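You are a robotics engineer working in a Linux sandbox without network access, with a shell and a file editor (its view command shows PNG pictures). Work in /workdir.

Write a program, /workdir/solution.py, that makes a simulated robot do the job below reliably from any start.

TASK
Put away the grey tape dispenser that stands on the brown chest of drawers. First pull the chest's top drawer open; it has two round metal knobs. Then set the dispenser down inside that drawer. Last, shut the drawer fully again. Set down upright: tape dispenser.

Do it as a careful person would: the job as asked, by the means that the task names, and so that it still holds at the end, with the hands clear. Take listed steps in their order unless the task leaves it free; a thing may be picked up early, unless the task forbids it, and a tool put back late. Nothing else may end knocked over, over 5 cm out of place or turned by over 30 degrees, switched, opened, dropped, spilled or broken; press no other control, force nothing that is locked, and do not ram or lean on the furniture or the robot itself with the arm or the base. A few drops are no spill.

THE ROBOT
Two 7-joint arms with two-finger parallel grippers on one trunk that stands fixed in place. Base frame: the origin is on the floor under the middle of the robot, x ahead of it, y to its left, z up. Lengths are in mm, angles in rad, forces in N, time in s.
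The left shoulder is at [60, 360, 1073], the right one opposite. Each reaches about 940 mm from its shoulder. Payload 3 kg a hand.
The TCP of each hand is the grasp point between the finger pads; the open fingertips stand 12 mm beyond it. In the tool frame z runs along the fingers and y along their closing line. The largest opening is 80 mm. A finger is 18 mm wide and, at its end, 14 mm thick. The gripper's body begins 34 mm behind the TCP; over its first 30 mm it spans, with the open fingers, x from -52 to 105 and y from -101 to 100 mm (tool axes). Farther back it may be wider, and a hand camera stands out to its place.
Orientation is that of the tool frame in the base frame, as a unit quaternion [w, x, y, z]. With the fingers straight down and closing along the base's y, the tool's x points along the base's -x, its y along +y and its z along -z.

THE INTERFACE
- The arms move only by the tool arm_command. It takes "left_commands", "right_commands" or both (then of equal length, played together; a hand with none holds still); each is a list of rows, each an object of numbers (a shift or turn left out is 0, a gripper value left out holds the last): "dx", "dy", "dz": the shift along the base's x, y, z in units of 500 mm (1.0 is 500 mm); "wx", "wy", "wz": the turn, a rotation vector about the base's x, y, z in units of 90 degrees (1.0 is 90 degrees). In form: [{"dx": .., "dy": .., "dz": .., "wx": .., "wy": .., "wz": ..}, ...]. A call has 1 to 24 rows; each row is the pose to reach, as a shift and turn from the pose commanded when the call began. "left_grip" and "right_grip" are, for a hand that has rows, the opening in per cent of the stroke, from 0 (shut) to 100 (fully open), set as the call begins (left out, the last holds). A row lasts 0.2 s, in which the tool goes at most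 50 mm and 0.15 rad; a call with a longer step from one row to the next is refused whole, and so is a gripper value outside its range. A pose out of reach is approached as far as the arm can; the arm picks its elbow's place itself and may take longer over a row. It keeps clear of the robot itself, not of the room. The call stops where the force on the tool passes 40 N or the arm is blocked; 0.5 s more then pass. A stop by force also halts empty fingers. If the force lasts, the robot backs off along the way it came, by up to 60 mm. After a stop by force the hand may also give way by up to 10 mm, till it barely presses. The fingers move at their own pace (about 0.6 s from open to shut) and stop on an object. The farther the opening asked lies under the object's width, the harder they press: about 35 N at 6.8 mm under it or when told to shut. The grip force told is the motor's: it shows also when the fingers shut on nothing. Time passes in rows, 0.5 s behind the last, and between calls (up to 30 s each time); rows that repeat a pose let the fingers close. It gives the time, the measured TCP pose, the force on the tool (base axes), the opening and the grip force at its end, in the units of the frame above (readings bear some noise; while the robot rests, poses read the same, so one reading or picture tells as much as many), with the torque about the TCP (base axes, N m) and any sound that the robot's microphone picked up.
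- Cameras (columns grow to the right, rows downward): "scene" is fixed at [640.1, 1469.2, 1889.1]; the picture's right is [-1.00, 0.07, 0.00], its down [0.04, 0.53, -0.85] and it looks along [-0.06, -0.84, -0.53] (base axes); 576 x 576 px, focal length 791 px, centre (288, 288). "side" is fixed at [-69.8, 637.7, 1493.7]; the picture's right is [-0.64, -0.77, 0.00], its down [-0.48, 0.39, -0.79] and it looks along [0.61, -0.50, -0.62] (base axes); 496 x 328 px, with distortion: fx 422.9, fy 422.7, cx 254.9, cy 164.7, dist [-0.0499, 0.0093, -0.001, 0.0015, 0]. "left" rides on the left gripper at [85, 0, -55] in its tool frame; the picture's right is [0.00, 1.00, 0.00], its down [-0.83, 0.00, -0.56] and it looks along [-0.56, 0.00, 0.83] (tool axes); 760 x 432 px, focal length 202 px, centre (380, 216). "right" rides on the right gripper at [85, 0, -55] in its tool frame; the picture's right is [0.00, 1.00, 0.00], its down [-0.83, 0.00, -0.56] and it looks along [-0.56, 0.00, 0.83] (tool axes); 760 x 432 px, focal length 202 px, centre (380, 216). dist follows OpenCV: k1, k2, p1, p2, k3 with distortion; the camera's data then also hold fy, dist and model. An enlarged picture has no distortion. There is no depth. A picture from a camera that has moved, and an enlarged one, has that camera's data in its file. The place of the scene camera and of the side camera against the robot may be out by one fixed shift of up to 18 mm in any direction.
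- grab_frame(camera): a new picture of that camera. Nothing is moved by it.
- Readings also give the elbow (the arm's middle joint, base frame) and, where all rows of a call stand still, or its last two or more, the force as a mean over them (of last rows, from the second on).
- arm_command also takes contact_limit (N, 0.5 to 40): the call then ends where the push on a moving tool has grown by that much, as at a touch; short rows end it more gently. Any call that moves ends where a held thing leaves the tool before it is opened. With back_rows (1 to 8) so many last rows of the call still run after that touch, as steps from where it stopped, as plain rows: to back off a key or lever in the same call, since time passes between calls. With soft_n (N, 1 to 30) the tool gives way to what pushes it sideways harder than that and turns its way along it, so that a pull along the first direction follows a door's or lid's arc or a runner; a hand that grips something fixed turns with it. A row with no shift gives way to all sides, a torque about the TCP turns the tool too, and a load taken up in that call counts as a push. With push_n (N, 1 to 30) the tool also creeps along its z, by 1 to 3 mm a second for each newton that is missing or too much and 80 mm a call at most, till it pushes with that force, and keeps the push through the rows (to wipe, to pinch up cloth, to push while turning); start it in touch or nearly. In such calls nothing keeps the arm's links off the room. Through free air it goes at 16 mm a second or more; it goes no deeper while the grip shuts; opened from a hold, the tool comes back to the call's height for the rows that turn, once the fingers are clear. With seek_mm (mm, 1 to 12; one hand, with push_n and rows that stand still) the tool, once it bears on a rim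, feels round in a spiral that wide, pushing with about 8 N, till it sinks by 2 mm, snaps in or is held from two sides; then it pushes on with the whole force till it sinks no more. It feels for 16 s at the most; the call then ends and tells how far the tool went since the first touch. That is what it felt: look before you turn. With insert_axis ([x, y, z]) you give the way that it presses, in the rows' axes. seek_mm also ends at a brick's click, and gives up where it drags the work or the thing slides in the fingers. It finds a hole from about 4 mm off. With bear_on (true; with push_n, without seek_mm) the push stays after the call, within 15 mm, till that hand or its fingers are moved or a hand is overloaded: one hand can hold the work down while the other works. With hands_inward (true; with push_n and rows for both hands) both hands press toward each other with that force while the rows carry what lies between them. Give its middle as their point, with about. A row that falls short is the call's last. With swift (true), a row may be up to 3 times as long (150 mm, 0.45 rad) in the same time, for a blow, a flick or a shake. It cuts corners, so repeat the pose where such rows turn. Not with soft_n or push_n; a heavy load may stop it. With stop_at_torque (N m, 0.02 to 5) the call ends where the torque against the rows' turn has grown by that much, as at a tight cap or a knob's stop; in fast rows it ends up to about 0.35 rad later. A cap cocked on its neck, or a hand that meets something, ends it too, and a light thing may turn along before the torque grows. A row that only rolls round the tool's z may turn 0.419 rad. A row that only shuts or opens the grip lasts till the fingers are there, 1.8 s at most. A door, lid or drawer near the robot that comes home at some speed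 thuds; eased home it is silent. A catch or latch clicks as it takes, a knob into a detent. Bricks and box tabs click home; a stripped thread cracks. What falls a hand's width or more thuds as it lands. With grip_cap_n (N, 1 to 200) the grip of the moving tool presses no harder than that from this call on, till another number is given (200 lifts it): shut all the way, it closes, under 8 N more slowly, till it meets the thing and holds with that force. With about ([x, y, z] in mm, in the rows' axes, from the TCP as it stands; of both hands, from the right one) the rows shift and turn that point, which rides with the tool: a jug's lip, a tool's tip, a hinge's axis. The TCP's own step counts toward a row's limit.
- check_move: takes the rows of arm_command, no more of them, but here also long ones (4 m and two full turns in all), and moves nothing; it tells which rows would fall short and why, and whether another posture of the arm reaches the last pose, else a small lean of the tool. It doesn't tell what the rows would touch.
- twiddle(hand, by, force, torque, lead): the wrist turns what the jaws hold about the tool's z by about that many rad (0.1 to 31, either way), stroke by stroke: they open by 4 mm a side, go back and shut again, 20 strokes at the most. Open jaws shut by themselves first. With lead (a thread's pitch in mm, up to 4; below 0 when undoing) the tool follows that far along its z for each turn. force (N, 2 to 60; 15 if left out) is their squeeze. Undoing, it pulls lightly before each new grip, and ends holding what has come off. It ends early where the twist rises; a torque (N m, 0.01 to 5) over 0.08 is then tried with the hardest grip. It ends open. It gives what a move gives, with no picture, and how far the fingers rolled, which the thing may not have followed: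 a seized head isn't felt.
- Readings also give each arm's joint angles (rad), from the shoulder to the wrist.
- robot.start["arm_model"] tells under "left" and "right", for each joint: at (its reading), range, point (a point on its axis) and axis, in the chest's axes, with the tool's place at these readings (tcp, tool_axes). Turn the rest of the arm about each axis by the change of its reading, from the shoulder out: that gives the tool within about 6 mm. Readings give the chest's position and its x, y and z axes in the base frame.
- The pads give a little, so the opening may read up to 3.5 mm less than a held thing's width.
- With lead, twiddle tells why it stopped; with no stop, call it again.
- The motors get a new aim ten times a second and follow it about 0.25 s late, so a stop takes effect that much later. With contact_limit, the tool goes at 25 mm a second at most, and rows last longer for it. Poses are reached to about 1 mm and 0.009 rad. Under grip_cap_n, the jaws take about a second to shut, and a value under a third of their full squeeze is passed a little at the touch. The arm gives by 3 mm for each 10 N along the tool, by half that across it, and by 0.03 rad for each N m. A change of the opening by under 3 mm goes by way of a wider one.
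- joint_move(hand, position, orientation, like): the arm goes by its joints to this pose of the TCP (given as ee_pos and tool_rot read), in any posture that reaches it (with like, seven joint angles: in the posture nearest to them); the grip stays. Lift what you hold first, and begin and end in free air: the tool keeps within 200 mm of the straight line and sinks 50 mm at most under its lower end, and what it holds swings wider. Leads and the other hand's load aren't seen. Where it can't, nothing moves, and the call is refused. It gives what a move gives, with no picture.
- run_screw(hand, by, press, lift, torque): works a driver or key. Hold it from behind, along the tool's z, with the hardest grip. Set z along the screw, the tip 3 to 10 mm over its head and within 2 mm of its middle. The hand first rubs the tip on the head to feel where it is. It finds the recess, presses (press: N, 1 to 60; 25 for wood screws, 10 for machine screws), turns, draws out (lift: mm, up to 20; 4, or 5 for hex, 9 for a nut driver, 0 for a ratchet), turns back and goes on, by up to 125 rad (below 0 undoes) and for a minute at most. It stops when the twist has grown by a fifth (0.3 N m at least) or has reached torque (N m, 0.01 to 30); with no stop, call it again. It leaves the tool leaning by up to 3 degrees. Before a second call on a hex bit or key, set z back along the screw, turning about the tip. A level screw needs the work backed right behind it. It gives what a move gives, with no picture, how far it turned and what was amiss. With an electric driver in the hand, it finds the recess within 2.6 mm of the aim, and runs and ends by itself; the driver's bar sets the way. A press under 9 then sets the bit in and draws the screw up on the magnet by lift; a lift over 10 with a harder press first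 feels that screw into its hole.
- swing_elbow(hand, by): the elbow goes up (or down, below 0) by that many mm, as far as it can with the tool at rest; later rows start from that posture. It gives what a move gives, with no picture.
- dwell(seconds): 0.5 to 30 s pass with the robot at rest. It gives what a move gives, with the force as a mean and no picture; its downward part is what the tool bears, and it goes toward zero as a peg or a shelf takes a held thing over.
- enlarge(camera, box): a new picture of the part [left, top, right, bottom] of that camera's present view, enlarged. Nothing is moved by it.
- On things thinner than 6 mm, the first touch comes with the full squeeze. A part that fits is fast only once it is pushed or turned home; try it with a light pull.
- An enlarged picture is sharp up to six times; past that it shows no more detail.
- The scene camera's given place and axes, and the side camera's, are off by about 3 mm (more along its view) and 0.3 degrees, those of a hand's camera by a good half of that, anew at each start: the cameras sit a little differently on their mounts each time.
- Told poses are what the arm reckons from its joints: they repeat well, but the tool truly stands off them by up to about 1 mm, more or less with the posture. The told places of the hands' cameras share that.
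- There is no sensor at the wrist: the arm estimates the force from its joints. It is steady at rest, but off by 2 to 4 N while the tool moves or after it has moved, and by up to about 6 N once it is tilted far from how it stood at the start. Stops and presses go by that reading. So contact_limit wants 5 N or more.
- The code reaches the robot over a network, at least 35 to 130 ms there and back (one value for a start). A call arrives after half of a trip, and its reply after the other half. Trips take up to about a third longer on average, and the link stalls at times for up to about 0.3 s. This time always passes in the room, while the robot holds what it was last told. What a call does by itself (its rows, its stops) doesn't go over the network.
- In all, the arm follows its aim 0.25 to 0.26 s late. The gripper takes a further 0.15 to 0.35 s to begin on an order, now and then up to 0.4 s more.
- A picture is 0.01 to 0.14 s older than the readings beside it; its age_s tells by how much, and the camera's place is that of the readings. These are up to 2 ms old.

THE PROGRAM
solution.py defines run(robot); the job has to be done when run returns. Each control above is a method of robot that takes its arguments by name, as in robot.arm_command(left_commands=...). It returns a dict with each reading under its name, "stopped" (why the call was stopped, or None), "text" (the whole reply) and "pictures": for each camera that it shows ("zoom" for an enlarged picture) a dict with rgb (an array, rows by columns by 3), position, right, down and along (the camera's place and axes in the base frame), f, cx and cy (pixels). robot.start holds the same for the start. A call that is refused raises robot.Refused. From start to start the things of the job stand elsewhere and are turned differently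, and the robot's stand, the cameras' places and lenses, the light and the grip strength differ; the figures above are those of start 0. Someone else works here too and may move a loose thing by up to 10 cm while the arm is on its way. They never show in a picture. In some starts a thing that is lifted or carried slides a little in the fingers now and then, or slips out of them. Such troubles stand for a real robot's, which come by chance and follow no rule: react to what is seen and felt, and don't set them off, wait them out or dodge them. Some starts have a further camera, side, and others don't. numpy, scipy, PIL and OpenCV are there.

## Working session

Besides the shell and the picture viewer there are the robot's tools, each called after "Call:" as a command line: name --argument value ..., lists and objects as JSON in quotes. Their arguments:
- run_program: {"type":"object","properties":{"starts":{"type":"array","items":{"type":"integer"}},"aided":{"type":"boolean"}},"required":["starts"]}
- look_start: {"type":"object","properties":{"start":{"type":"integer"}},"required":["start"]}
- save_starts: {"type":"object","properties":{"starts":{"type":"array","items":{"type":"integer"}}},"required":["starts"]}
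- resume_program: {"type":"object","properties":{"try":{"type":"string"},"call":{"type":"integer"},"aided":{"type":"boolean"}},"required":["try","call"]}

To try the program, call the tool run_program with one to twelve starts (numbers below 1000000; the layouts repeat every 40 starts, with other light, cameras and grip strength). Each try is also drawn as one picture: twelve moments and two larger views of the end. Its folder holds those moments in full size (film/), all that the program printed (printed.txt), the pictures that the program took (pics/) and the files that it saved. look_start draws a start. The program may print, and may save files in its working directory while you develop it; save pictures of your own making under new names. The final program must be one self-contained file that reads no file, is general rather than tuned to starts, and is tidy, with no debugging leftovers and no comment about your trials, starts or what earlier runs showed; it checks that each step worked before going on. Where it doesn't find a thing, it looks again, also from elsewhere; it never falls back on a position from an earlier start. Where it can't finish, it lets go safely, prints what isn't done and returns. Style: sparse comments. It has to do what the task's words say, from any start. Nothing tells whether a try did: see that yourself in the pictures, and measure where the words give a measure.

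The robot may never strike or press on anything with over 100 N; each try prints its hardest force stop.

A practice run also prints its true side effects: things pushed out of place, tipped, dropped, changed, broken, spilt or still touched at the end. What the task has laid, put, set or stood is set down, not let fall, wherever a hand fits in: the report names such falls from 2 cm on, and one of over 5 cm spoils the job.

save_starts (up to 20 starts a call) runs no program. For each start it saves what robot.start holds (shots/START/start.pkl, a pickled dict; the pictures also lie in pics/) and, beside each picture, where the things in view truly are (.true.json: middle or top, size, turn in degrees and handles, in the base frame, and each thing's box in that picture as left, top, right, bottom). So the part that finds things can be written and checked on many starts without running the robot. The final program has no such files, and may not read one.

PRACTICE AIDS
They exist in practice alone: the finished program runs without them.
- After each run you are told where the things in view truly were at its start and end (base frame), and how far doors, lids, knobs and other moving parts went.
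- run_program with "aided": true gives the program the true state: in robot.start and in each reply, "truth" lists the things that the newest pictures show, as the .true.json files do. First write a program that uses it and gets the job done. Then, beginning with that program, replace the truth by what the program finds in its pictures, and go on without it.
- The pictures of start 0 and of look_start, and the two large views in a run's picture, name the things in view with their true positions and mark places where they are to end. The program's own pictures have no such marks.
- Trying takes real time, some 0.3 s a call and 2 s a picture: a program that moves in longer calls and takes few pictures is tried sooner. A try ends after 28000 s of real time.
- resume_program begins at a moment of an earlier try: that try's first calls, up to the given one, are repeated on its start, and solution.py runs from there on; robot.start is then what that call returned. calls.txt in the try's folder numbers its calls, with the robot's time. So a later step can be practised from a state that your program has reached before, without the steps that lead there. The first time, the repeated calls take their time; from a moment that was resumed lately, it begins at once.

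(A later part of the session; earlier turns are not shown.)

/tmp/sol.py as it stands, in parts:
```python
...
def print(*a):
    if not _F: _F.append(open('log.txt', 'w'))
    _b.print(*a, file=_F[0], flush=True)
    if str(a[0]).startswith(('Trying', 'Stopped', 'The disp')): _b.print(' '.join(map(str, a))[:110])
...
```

Call:
run_program --starts '[128,130,132,134,136,137,139,140,141,145,148,149]'

```text
start 128: the program ran to its end; ended at 153 s after 80 calls; force stops 0; side effects: none; picture: runs/058_start128/film.png
truly, at the start (base frame, mm): top supply chest drawer middle [805.0, -50.0, 749.0], slid to 0.0 (shut 0.0, open 343.0); tape dispenser middle [861.0, -65.0, 916.0], turned 178.0 degrees; mug middle [797.0, 178.0, 927.0], turned -160.0 degrees; folded cleaning cloth middle [877.0, -320.0, 890.0], turned -90.0 degrees
truly, at the end (base frame, mm): top supply chest drawer middle [805.0, -50.0, 749.0], slid to 0.0 (shut 0.0, open 343.0); tape dispenser middle [837.0, -49.0, 751.0], turned 105.0 degrees; mug middle [797.0, 178.0, 927.0], turned -160.0 degrees; hole punch lever middle [970.0, 48.0, 938.0], turned to -0.0 degrees (shut 0.0, open 16.0); hole punch middle [970.0, 58.0, 899.0], turned 0.0 degrees
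truly, parts that move: top supply chest drawer slides from 0 (shut) to 343 (open) mm: 0 at the start, 0 to 298.9 on the way, 0 at the end; hole punch lever turns from 0 (shut) to 16 (open) degrees: -0 at the start, -0 to -0 on the way, -0 at the end; second supply chest drawer slides from 0 (shut) to 343 (open) mm: 0 at the start, 0 to 0 on the way, 0 at the end
The dispenser stands in the top drawer, and the drawer is shut.

start 130: the program ran to its end; ended at 195 s after 98 calls; force stops 0; side effects: none; picture: runs/058_start130/film.png
truly, at the start (base frame, mm): top supply chest drawer middle [755.0, -100.0, 749.0], slid to 0.0 (shut 0.0, open 343.0); tape dispenser middle [760.0, -102.0, 916.0], turned 38.0 degrees; mug middle [776.0, 220.0, 927.0], turned -160.0 degrees; folded cleaning cloth middle [827.0, -370.0, 890.0], turned -90.0 degrees; hole punch lever middle [949.0, 90.0, 938.0], turned to -0.0 degrees (shut 0.0, open 16.0); hole punch middle [949.0, 100.0, 899.0], turned 0.0 degrees
truly, at the end (base frame, mm): top supply chest drawer middle [755.0, -100.0, 749.0], slid to 0.0 (shut 0.0, open 343.0); tape dispenser middle [782.0, -30.0, 751.0], turned 45.0 degrees; mug middle [776.0, 220.0, 927.0], turned -160.0 degrees; hole punch lever middle [949.0, 90.0, 938.0], turned to -0.0 degrees (shut 0.0, open 16.0); hole punch middle [949.0, 100.0, 899.0], turned 0.0 degrees
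truly, parts that move: top supply chest drawer slides from 0 (shut) to 343 (open) mm: 0 at the start, 0 to 298.9 on the way, 0 at the end; hole punch lever turns from 0 (shut) to 16 (open) degrees: -0 at the start, -0 to -0 on the way, -0 at the end; second supply chest drawer slides from 0 (shut) to 343 (open) mm: 0 at the start, 0 to 0 on the way, 0 at the end
Trying again: the dispenser is not where it should be
The dispenser stands in the top drawer, and the drawer is shut.

start 132: the program ran to its end; ended at 147 s after 77 calls; force stops 0; side effects: none; picture: runs/058_start132/film.png
truly, at the start (base frame, mm): top supply chest drawer middle [958.0, 39.0, 749.0], slid to 0.0 (shut 0.0, open 343.0); tape dispenser middle [836.0, 35.0, 916.0], turned -133.0 degrees; mug middle [774.0, 211.0, 927.0], turned -115.0 degrees; hole punch lever middle [989.0, 242.0, 938.0], turned to -0.0 degrees (shut 0.0, open 16.0); hole punch middle [981.0, 249.0, 899.0], turned 45.0 degrees
truly, at the end (base frame, mm): top supply chest drawer middle [958.0, 39.0, 749.0], slid to -0.0 (shut 0.0, open 343.0); tape dispenser middle [938.0, 110.0, 751.0], turned -60.0 degrees; mug middle [774.0, 211.0, 927.0], turned -115.0 degrees; hole punch lever middle [989.0, 242.0, 938.0], turned to -0.0 degrees (shut 0.0, open 16.0); hole punch middle [981.0, 249.0, 899.0], turned 45.0 degrees
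truly, parts that move: top supply chest drawer slides from 0 (shut) to 343 (open) mm: 0 at the start, 0 to 299.4 on the way, -0 at the end; hole punch lever turns from 0 (shut) to 16 (open) degrees: -0 at the start, -0 to -0 on the way, -0 at the end; second supply chest drawer slides from 0 (shut) to 343 (open) mm: 0 at the start, 0 to 0 on the way, 0 at the end
The dispenser stands in the top drawer, and the drawer is shut.

start 134: the program ran to its end; ended at 153 s after 80 calls; force stops 0; side effects: none; picture: runs/058_start134/film.png
truly, at the start (base frame, mm): top supply chest drawer middle [705.0, -550.0, 749.0], slid to 0.0 (shut 0.0, open 343.0); tape dispenser middle [729.0, -502.0, 916.0], turned -87.0 degrees; mug middle [697.0, -336.0, 927.0], turned -160.0 degrees
truly, at the end (base frame, mm): top supply chest drawer middle [705.0, -550.0, 749.0], slid to -0.0 (shut 0.0, open 343.0); tape dispenser middle [709.0, -622.0, 751.0], turned -75.0 degrees; folded cleaning cloth middle [777.0, -820.0, 890.0], turned -90.0 degrees
truly, parts that move: top supply chest drawer slides from 0 (shut) to 343 (open) mm: 0 at the start, 0 to 299.3 on the way, -0 at the end; second supply chest drawer slides from 0 (shut) to 343 (open) mm: 0 at the start, 0 to 0 on the way, 0 at the end; hole punch lever turns from 0 (shut) to 16 (open) degrees: -0 at the start, -0 to -0 on the way, -0 at the end
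The dispenser stands in the top drawer, and the drawer is shut.

start 136: the program ran to its end; ended at 243 s after 117 calls; force stops 0; side effects: none; picture: runs/058_start136/film.png
truly, at the start (base frame, mm): top supply chest drawer middle [852.0, 4.0, 749.0], slid to 0.0 (shut 0.0, open 343.0); tape dispenser middle [787.0, -24.0, 916.0], turned -16.0 degrees; mug middle [596.0, 248.0, 927.0], turned -115.0 degrees; hole punch lever middle [811.0, 278.0, 938.0], turned to -0.0 degrees (shut 0.0, open 16.0); hole punch middle [803.0, 286.0, 899.0], turned 45.0 degrees
truly, at the end (base frame, mm): top supply chest drawer middle [852.0, 4.0, 749.0], slid to 0.0 (shut 0.0, open 343.0); tape dispenser middle [834.0, 86.0, 751.0], turned 0.0 degrees; folded cleaning cloth middle [1094.0, -137.0, 890.0], turned -45.0 degrees; pencil middle [747.0, -24.0, 726.0], turned -47.0 degrees; pencil middle [735.0, -34.0, 719.0], turned -48.0 degrees; pencil middle [747.0, -25.0, 719.0], turned -47.0 degrees
truly, parts that move: top supply chest drawer slides from 0 (shut) to 343 (open) mm: 0 at the start, 0 to 300 on the way, 0 at the end; hole punch lever turns from 0 (shut) to 16 (open) degrees: -0 at the start, -0 to -0 on the way, -0 at the end; second supply chest drawer slides from 0 (shut) to 343 (open) mm: 0 at the start, 0 to 0 on the way, 0 at the end
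Trying again: the dispenser slipped out of the fingers
Trying again: the dispenser is not where it should be
The dispenser stands in the top drawer, and the drawer is shut.

start 137: the program ran to its end; ended at 164 s after 85 calls; force stops 0; side effects: none; picture: runs/058_start137/film.png
truly, at the start (base frame, mm): top supply chest drawer middle [805.0, -250.0, 749.0], slid to 0.0 (shut 0.0, open 343.0); tape dispenser middle [823.0, -165.0, 916.0], turned -62.0 degrees; mug middle [843.0, 70.0, 927.0], turned -160.0 degrees; folded cleaning cloth middle [877.0, -520.0, 890.0], turned -90.0 degrees
truly, at the end (base frame, mm): top supply chest drawer middle [805.0, -250.0, 749.0], slid to -0.0 (shut 0.0, open 343.0); tape dispenser middle [839.0, -183.0, 751.0], turned -59.0 degrees; mug middle [843.0, 70.0, 927.0], turned -160.0 degrees; hole punch lever middle [1016.0, -60.0, 938.0], turned to -0.0 degrees (shut 0.0, open 16.0)
truly, parts that move: top supply chest drawer slides from 0 (shut) to 343 (open) mm: 0 at the start, 0 to 300 on the way, -0 at the end; hole punch lever turns from 0 (shut) to 16 (open) degrees: -0 at the start, -0 to -0 on the way, -0 at the end; second supply chest drawer slides from 0 (shut) to 343 (open) mm: 0 at the start, 0 to 0 on the way, 0 at the end
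The dispenser stands in the top drawer, and the drawer is shut.

start 139: the program ran to its end; ended at 180 s after 93 calls; force stops 0; side effects: none; picture: runs/058_start139/film.png
truly, at the start (base frame, mm): top supply chest drawer middle [650.0, 606.0, 749.0], slid to 0.0 (shut 0.0, open 343.0); tape dispenser middle [638.0, 521.0, 916.0], turned 152.0 degrees; mug middle [330.0, 567.0, 927.0], turned -70.0 degrees; hole punch lever middle [460.0, 740.0, 938.0], turned to -0.0 degrees (shut 0.0, open 16.0); hole punch middle [450.0, 740.0, 899.0], turned 90.0 degrees
truly, at the end (base frame, mm): top supply chest drawer middle [650.0, 606.0, 749.0], slid to -0.0 (shut 0.0, open 343.0); tape dispenser middle [723.0, 615.0, 751.0], turned 150.0 degrees; mug middle [330.0, 567.0, 927.0], turned -70.0 degrees; hole punch lever middle [460.0, 740.0, 938.0], turned to -0.0 degrees (shut 0.0, open 16.0); hole punch middle [450.0, 740.0, 899.0], turned 90.0 degrees
truly, parts that move: top supply chest drawer slides from 0 (shut) to 343 (open) mm: 0 at the start, 0 to 299.8 on the way, -0 at the end; hole punch lever turns from 0 (shut) to 16 (open) degrees: -0 at the start, -0 to -0 on the way, -0 at the end; second supply chest drawer slides from 0 (shut) to 343 (open) mm: 0 at the start, 0 to 0 on the way, 0 at the end
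Trying again: the dispenser is not where it should be
The dispenser stands in the top drawer, and the drawer is shut.

start 140: the program ran to its end; ended at 273 s after 137 calls; force stops 0; side effects: none; picture: runs/058_start140/film.png
truly, at the start (base frame, mm): top supply chest drawer middle [705.0, -50.0, 749.0], slid to 0.0 (shut 0.0, open 343.0); tape dispenser middle [855.0, -85.0, 916.0], turned -164.0 degrees; mug middle [697.0, 238.0, 927.0], turned -160.0 degrees; folded cleaning cloth middle [777.0, -320.0, 890.0], turned -90.0 degrees; hole punch lever middle [870.0, 108.0, 938.0], turned to -0.0 degrees (shut 0.0, open 16.0); hole punch middle [870.0, 118.0, 899.0], turned 0.0 degrees
truly, at the end (base frame, mm): top supply chest drawer middle [705.0, -50.0, 749.0], slid to -0.0 (shut 0.0, open 343.0); tape dispenser middle [734.0, -51.0, 751.0], turned 119.0 degrees; mug middle [697.0, 238.0, 927.0], turned -160.0 degrees; hole punch lever middle [870.0, 108.0, 938.0], turned to -0.0 degrees (shut 0.0, open 16.0); hole punch middle [870.0, 118.0, 899.0], turned 0.0 degrees
truly, parts that move: top supply chest drawer slides from 0 (shut) to 343 (open) mm: 0 at the start, 0 to 260 on the way, -0 at the end; hole punch lever turns from 0 (shut) to 16 (open) degrees: -0 at the start, -0 to -0 on the way, -0 at the end; second supply chest drawer slides from 0 (shut) to 343 (open) mm: 0 at the start, 0 to 0 on the way, 0 at the end
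Trying again: the dispenser slipped out of the fingers
Trying again: the dispenser is not where it should be
Trying again: the dispenser slipped out of the fingers
The dispenser stands in the top drawer, and the drawer is shut.

start 141: the program ran to its end; ended at 146 s after 77 calls; force stops 0; side effects: none; picture: runs/058_start141/film.png
truly, at the start (base frame, mm): top supply chest drawer middle [650.0, 606.0, 749.0], slid to 0.0 (shut 0.0, open 343.0); tape dispenser middle [580.0, 573.0, 916.0], turned 76.0 degrees; mug middle [411.0, 597.0, 927.0], turned -70.0 degrees; hole punch lever middle [541.0, 770.0, 938.0], turned to -0.0 degrees (shut 0.0, open 16.0); hole punch middle [531.0, 770.0, 899.0], turned 90.0 degrees
truly, at the end (base frame, mm): top supply chest drawer middle [650.0, 606.0, 749.0], slid to -0.0 (shut 0.0, open 343.0); tape dispenser middle [721.0, 633.0, 751.0], turned 75.0 degrees; mug middle [411.0, 597.0, 927.0], turned -70.0 degrees; hole punch lever middle [541.0, 770.0, 938.0], turned to -0.0 degrees (shut 0.0, open 16.0); hole punch middle [531.0, 770.0, 899.0], turned 90.0 degrees
truly, parts that move: top supply chest drawer slides from 0 (shut) to 343 (open) mm: 0 at the start, 0 to 300 on the way, -0 at the end; hole punch lever turns from 0 (shut) to 16 (open) degrees: -0 at the start, -0 to -0 on the way, -0 at the end; second supply chest drawer slides from 0 (shut) to 343 (open) mm: 0 at the start, 0 to 0 on the way, 0 at the end
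The dispenser stands in the top drawer, and the drawer is shut.

start 145: the program ran to its end; ended at 156 s after 80 calls; force stops 0; side effects: none; picture: runs/058_start145/film.png
truly, at the start (base frame, mm): top supply chest drawer middle [852.0, 4.0, 749.0], slid to 0.0 (shut 0.0, open 343.0); tape dispenser middle [900.0, -11.0, 916.0], turned 174.0 degrees; mug middle [569.0, 173.0, 927.0], turned -115.0 degrees; hole punch lever middle [783.0, 203.0, 938.0], turned to -0.0 degrees (shut 0.0, open 16.0); hole punch middle [776.0, 210.0, 899.0], turned 45.0 degrees
truly, at the end (base frame, mm): top supply chest drawer middle [852.0, 4.0, 749.0], slid to -0.0 (shut 0.0, open 343.0); tape dispenser middle [836.0, -15.0, 751.0], turned 105.0 degrees; folded cleaning cloth middle [1094.0, -136.0, 890.0], turned -45.0 degrees
truly, parts that move: top supply chest drawer slides from 0 (shut) to 343 (open) mm: 0 at the start, 0 to 299.3 on the way, -0 at the end; hole punch lever turns from 0 (shut) to 16 (open) degrees: -0 at the start, -0 to -0 on the way, -0 at the end; second supply chest drawer slides from 0 (shut) to 343 (open) mm: 0 at the start, 0 to 0 on the way, 0 at the end
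The dispenser stands in the top drawer, and the drawer is shut.

start 148: the program ran to its end; ended at 145 s after 76 calls; force stops 0; side effects: none; picture: runs/058_start148/film.png
truly, at the start (base frame, mm): top supply chest drawer middle [888.0, -32.0, 749.0], slid to 0.0 (shut 0.0, open 343.0); tape dispenser middle [807.0, -95.0, 916.0], turned 113.0 degrees; mug middle [701.0, 144.0, 927.0], turned -115.0 degrees; hole punch lever middle [915.0, 174.0, 938.0], turned to -0.0 degrees (shut 0.0, open 16.0); hole punch middle [908.0, 181.0, 899.0], turned 45.0 degrees
truly, at the end (base frame, mm): top supply chest drawer middle [888.0, -32.0, 749.0], slid to -0.0 (shut 0.0, open 343.0); tape dispenser middle [900.0, -23.0, 751.0], turned 120.0 degrees; mug middle [701.0, 144.0, 927.0], turned -115.0 degrees; hole punch lever middle [915.0, 174.0, 938.0], turned to -0.0 degrees (shut 0.0, open 16.0); hole punch middle [908.0, 181.0, 899.0], turned 45.0 degrees
truly, parts that move: top supply chest drawer slides from 0 (shut) to 343 (open) mm: 0 at the start, 0 to 299.4 on the way, -0 at the end; hole punch lever turns from 0 (shut) to 16 (open) degrees: -0 at the start, -0 to -0 on the way, -0 at the end; second supply chest drawer slides from 0 (shut) to 343 (open) mm: 0 at the start, 0 to 0 on the way, 0 at the end
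The dispenser stands in the top drawer, and the drawer is shut.

start 149: the program ran to its end; ended at 197 s after 102 calls; force stops 0; side effects: none; picture: runs/058_start149/film.png
truly, at the start (base frame, mm): top supply chest drawer middle [705.0, -50.0, 749.0], slid to 0.0 (shut 0.0, open 343.0); tape dispenser middle [743.0, -115.0, 916.0], turned -66.0 degrees; mug middle [697.0, 189.0, 927.0], turned -160.0 degrees; folded cleaning cloth middle [777.0, -320.0, 890.0], turned -90.0 degrees
truly, at the end (base frame, mm): top supply chest drawer middle [705.0, -50.0, 749.0], slid to -0.0 (shut 0.0, open 343.0); tape dispenser middle [713.0, -48.0, 751.0], turned -180.0 degrees; mug middle [697.0, 189.0, 927.0], turned -160.0 degrees; hole punch lever middle [870.0, 58.0, 938.0], turned to -0.0 degrees (shut 0.0, open 16.0); hole punch middle [870.0, 68.0, 899.0], turned 0.0 degrees
truly, parts that move: top supply chest drawer slides from 0 (shut) to 343 (open) mm: 0 at the start, 0 to 260.4 on the way, -0 at the end; hole punch lever turns from 0 (shut) to 16 (open) degrees: -0 at the start, -0 to -0 on the way, -0 at the end; second supply chest drawer slides from 0 (shut) to 343 (open) mm: 0 at the start, 0 to 0 on the way, 0 at the end
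Trying again: the dispenser slipped out of the fingers
The dispenser stands in the top drawer, and the drawer is shut.
```

```bash
cd /workdir && cmp solution.py runs/058_start149/solution.py && echo same && python - <<'E'
from PIL import Image, ImageDraw
import glob
ds=sorted(glob.glob('runs/045_*'))+sorted(glob.glob('runs/058_*'))
W=Image.new('RGB',(8*200,6*170))
for i,d in enumerate(ds):
    grabs=[p for p in sorted(glob.glob(d+'/pics/*.png')) if not p.split('/')[-1].startswith('000')]
    a=Image.open(grabs[-7]).convert('RGB'); b=Image.open(sorted(glob.glob(d+'/film/*.png'))[-1]).convert('RGB')
    w,h=a.size; a=a.crop((w//2-int(h*.5),0,w//2+int(h*.5),int(h*.85))).resize((200,170))
    w,h=b.size; b=b.crop((int(w*.19),0,int(w*.81),h)).resize((200,170))
    x,y=(i%4)*400,(i//4)*170
    W.paste(a,(x,y)); W.paste(b,(x+200,y)); ImageDraw.Draw(W).text((x+4,y+4),d[-3:],fill=(255,0,0))
W.save('/tmp/m.png')
all_=sorted(glob.glob('runs/044_*'))+ds
T={d[-3:]:open(d+'/printed.txt').read() for d in all_}
print(len(T),'slip',[k for k,t in T.items() if 'slipped' in t],'elsewhere',[k for k,t in T.items() if 'not where' in t])
print({l for t in T.values() for l in t.split('\n')})
E
```

```text
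same
36 slip ['117', '127', '147', '155', '136', '140', '149'] elsewhere ['117', '122', '123', '133', '144', '147', '152', '155', '130', '136', '139', '140']
{'', 'The dispenser stands in the top drawer, and the drawer is shut.', 'Trying again: the dispenser slipped out of the fingers', 'Trying again: the dispenser is not where it should be'}
```

View /tmp/m.png

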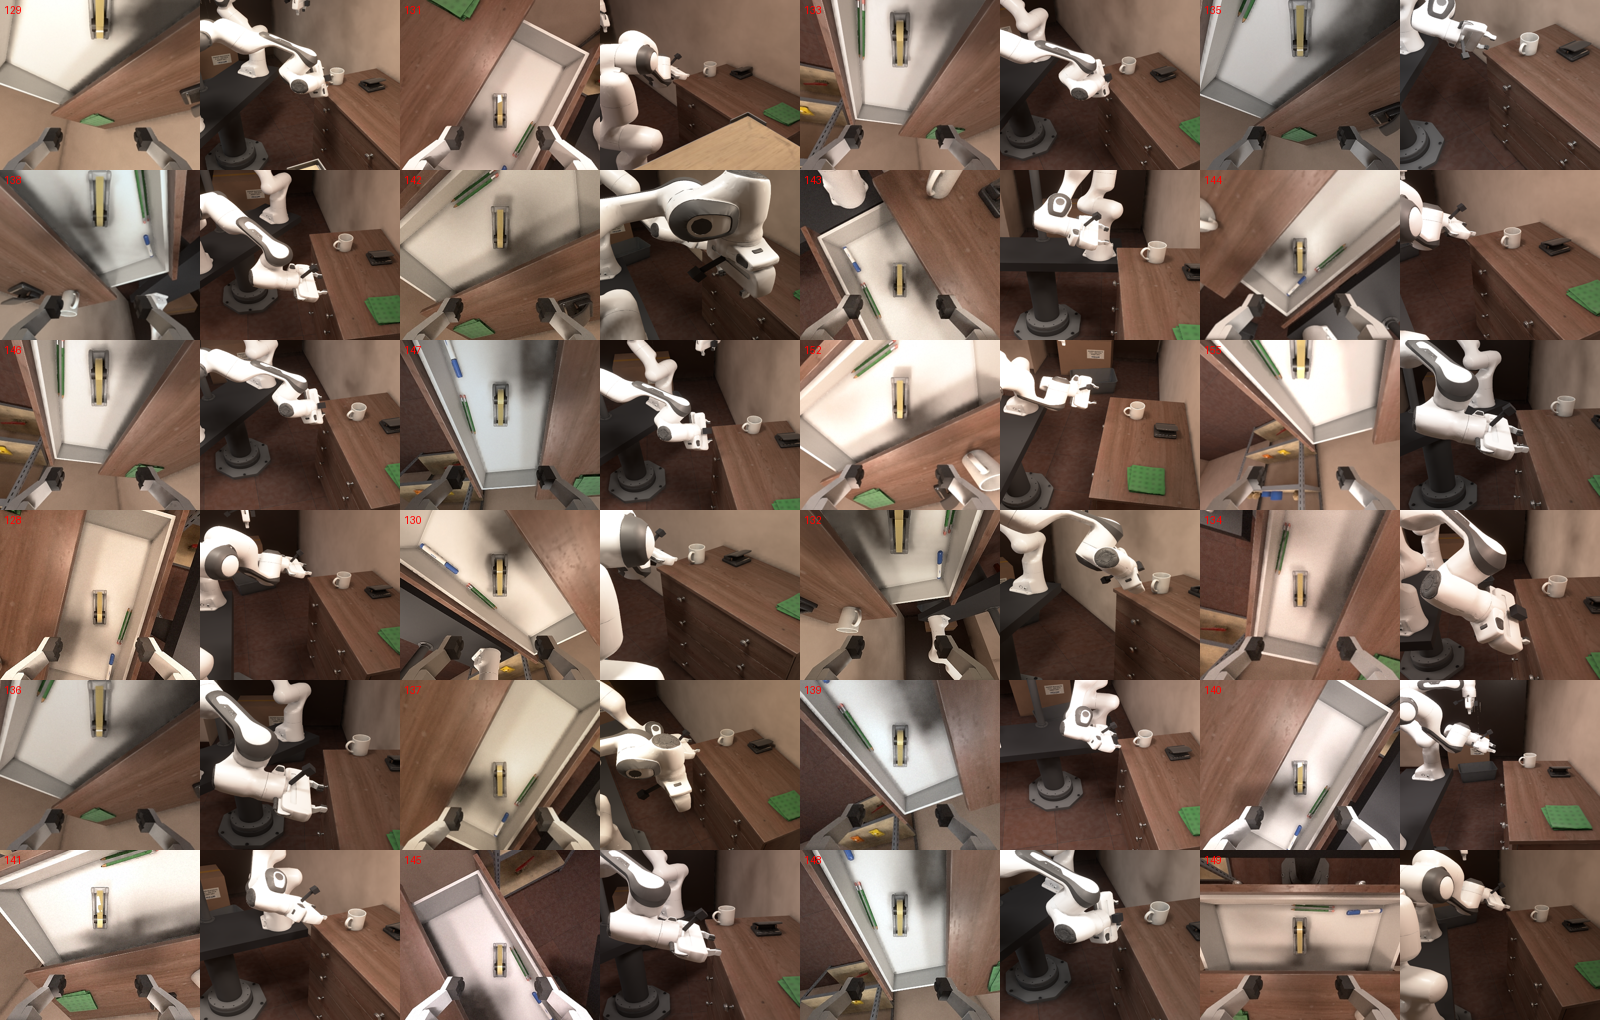

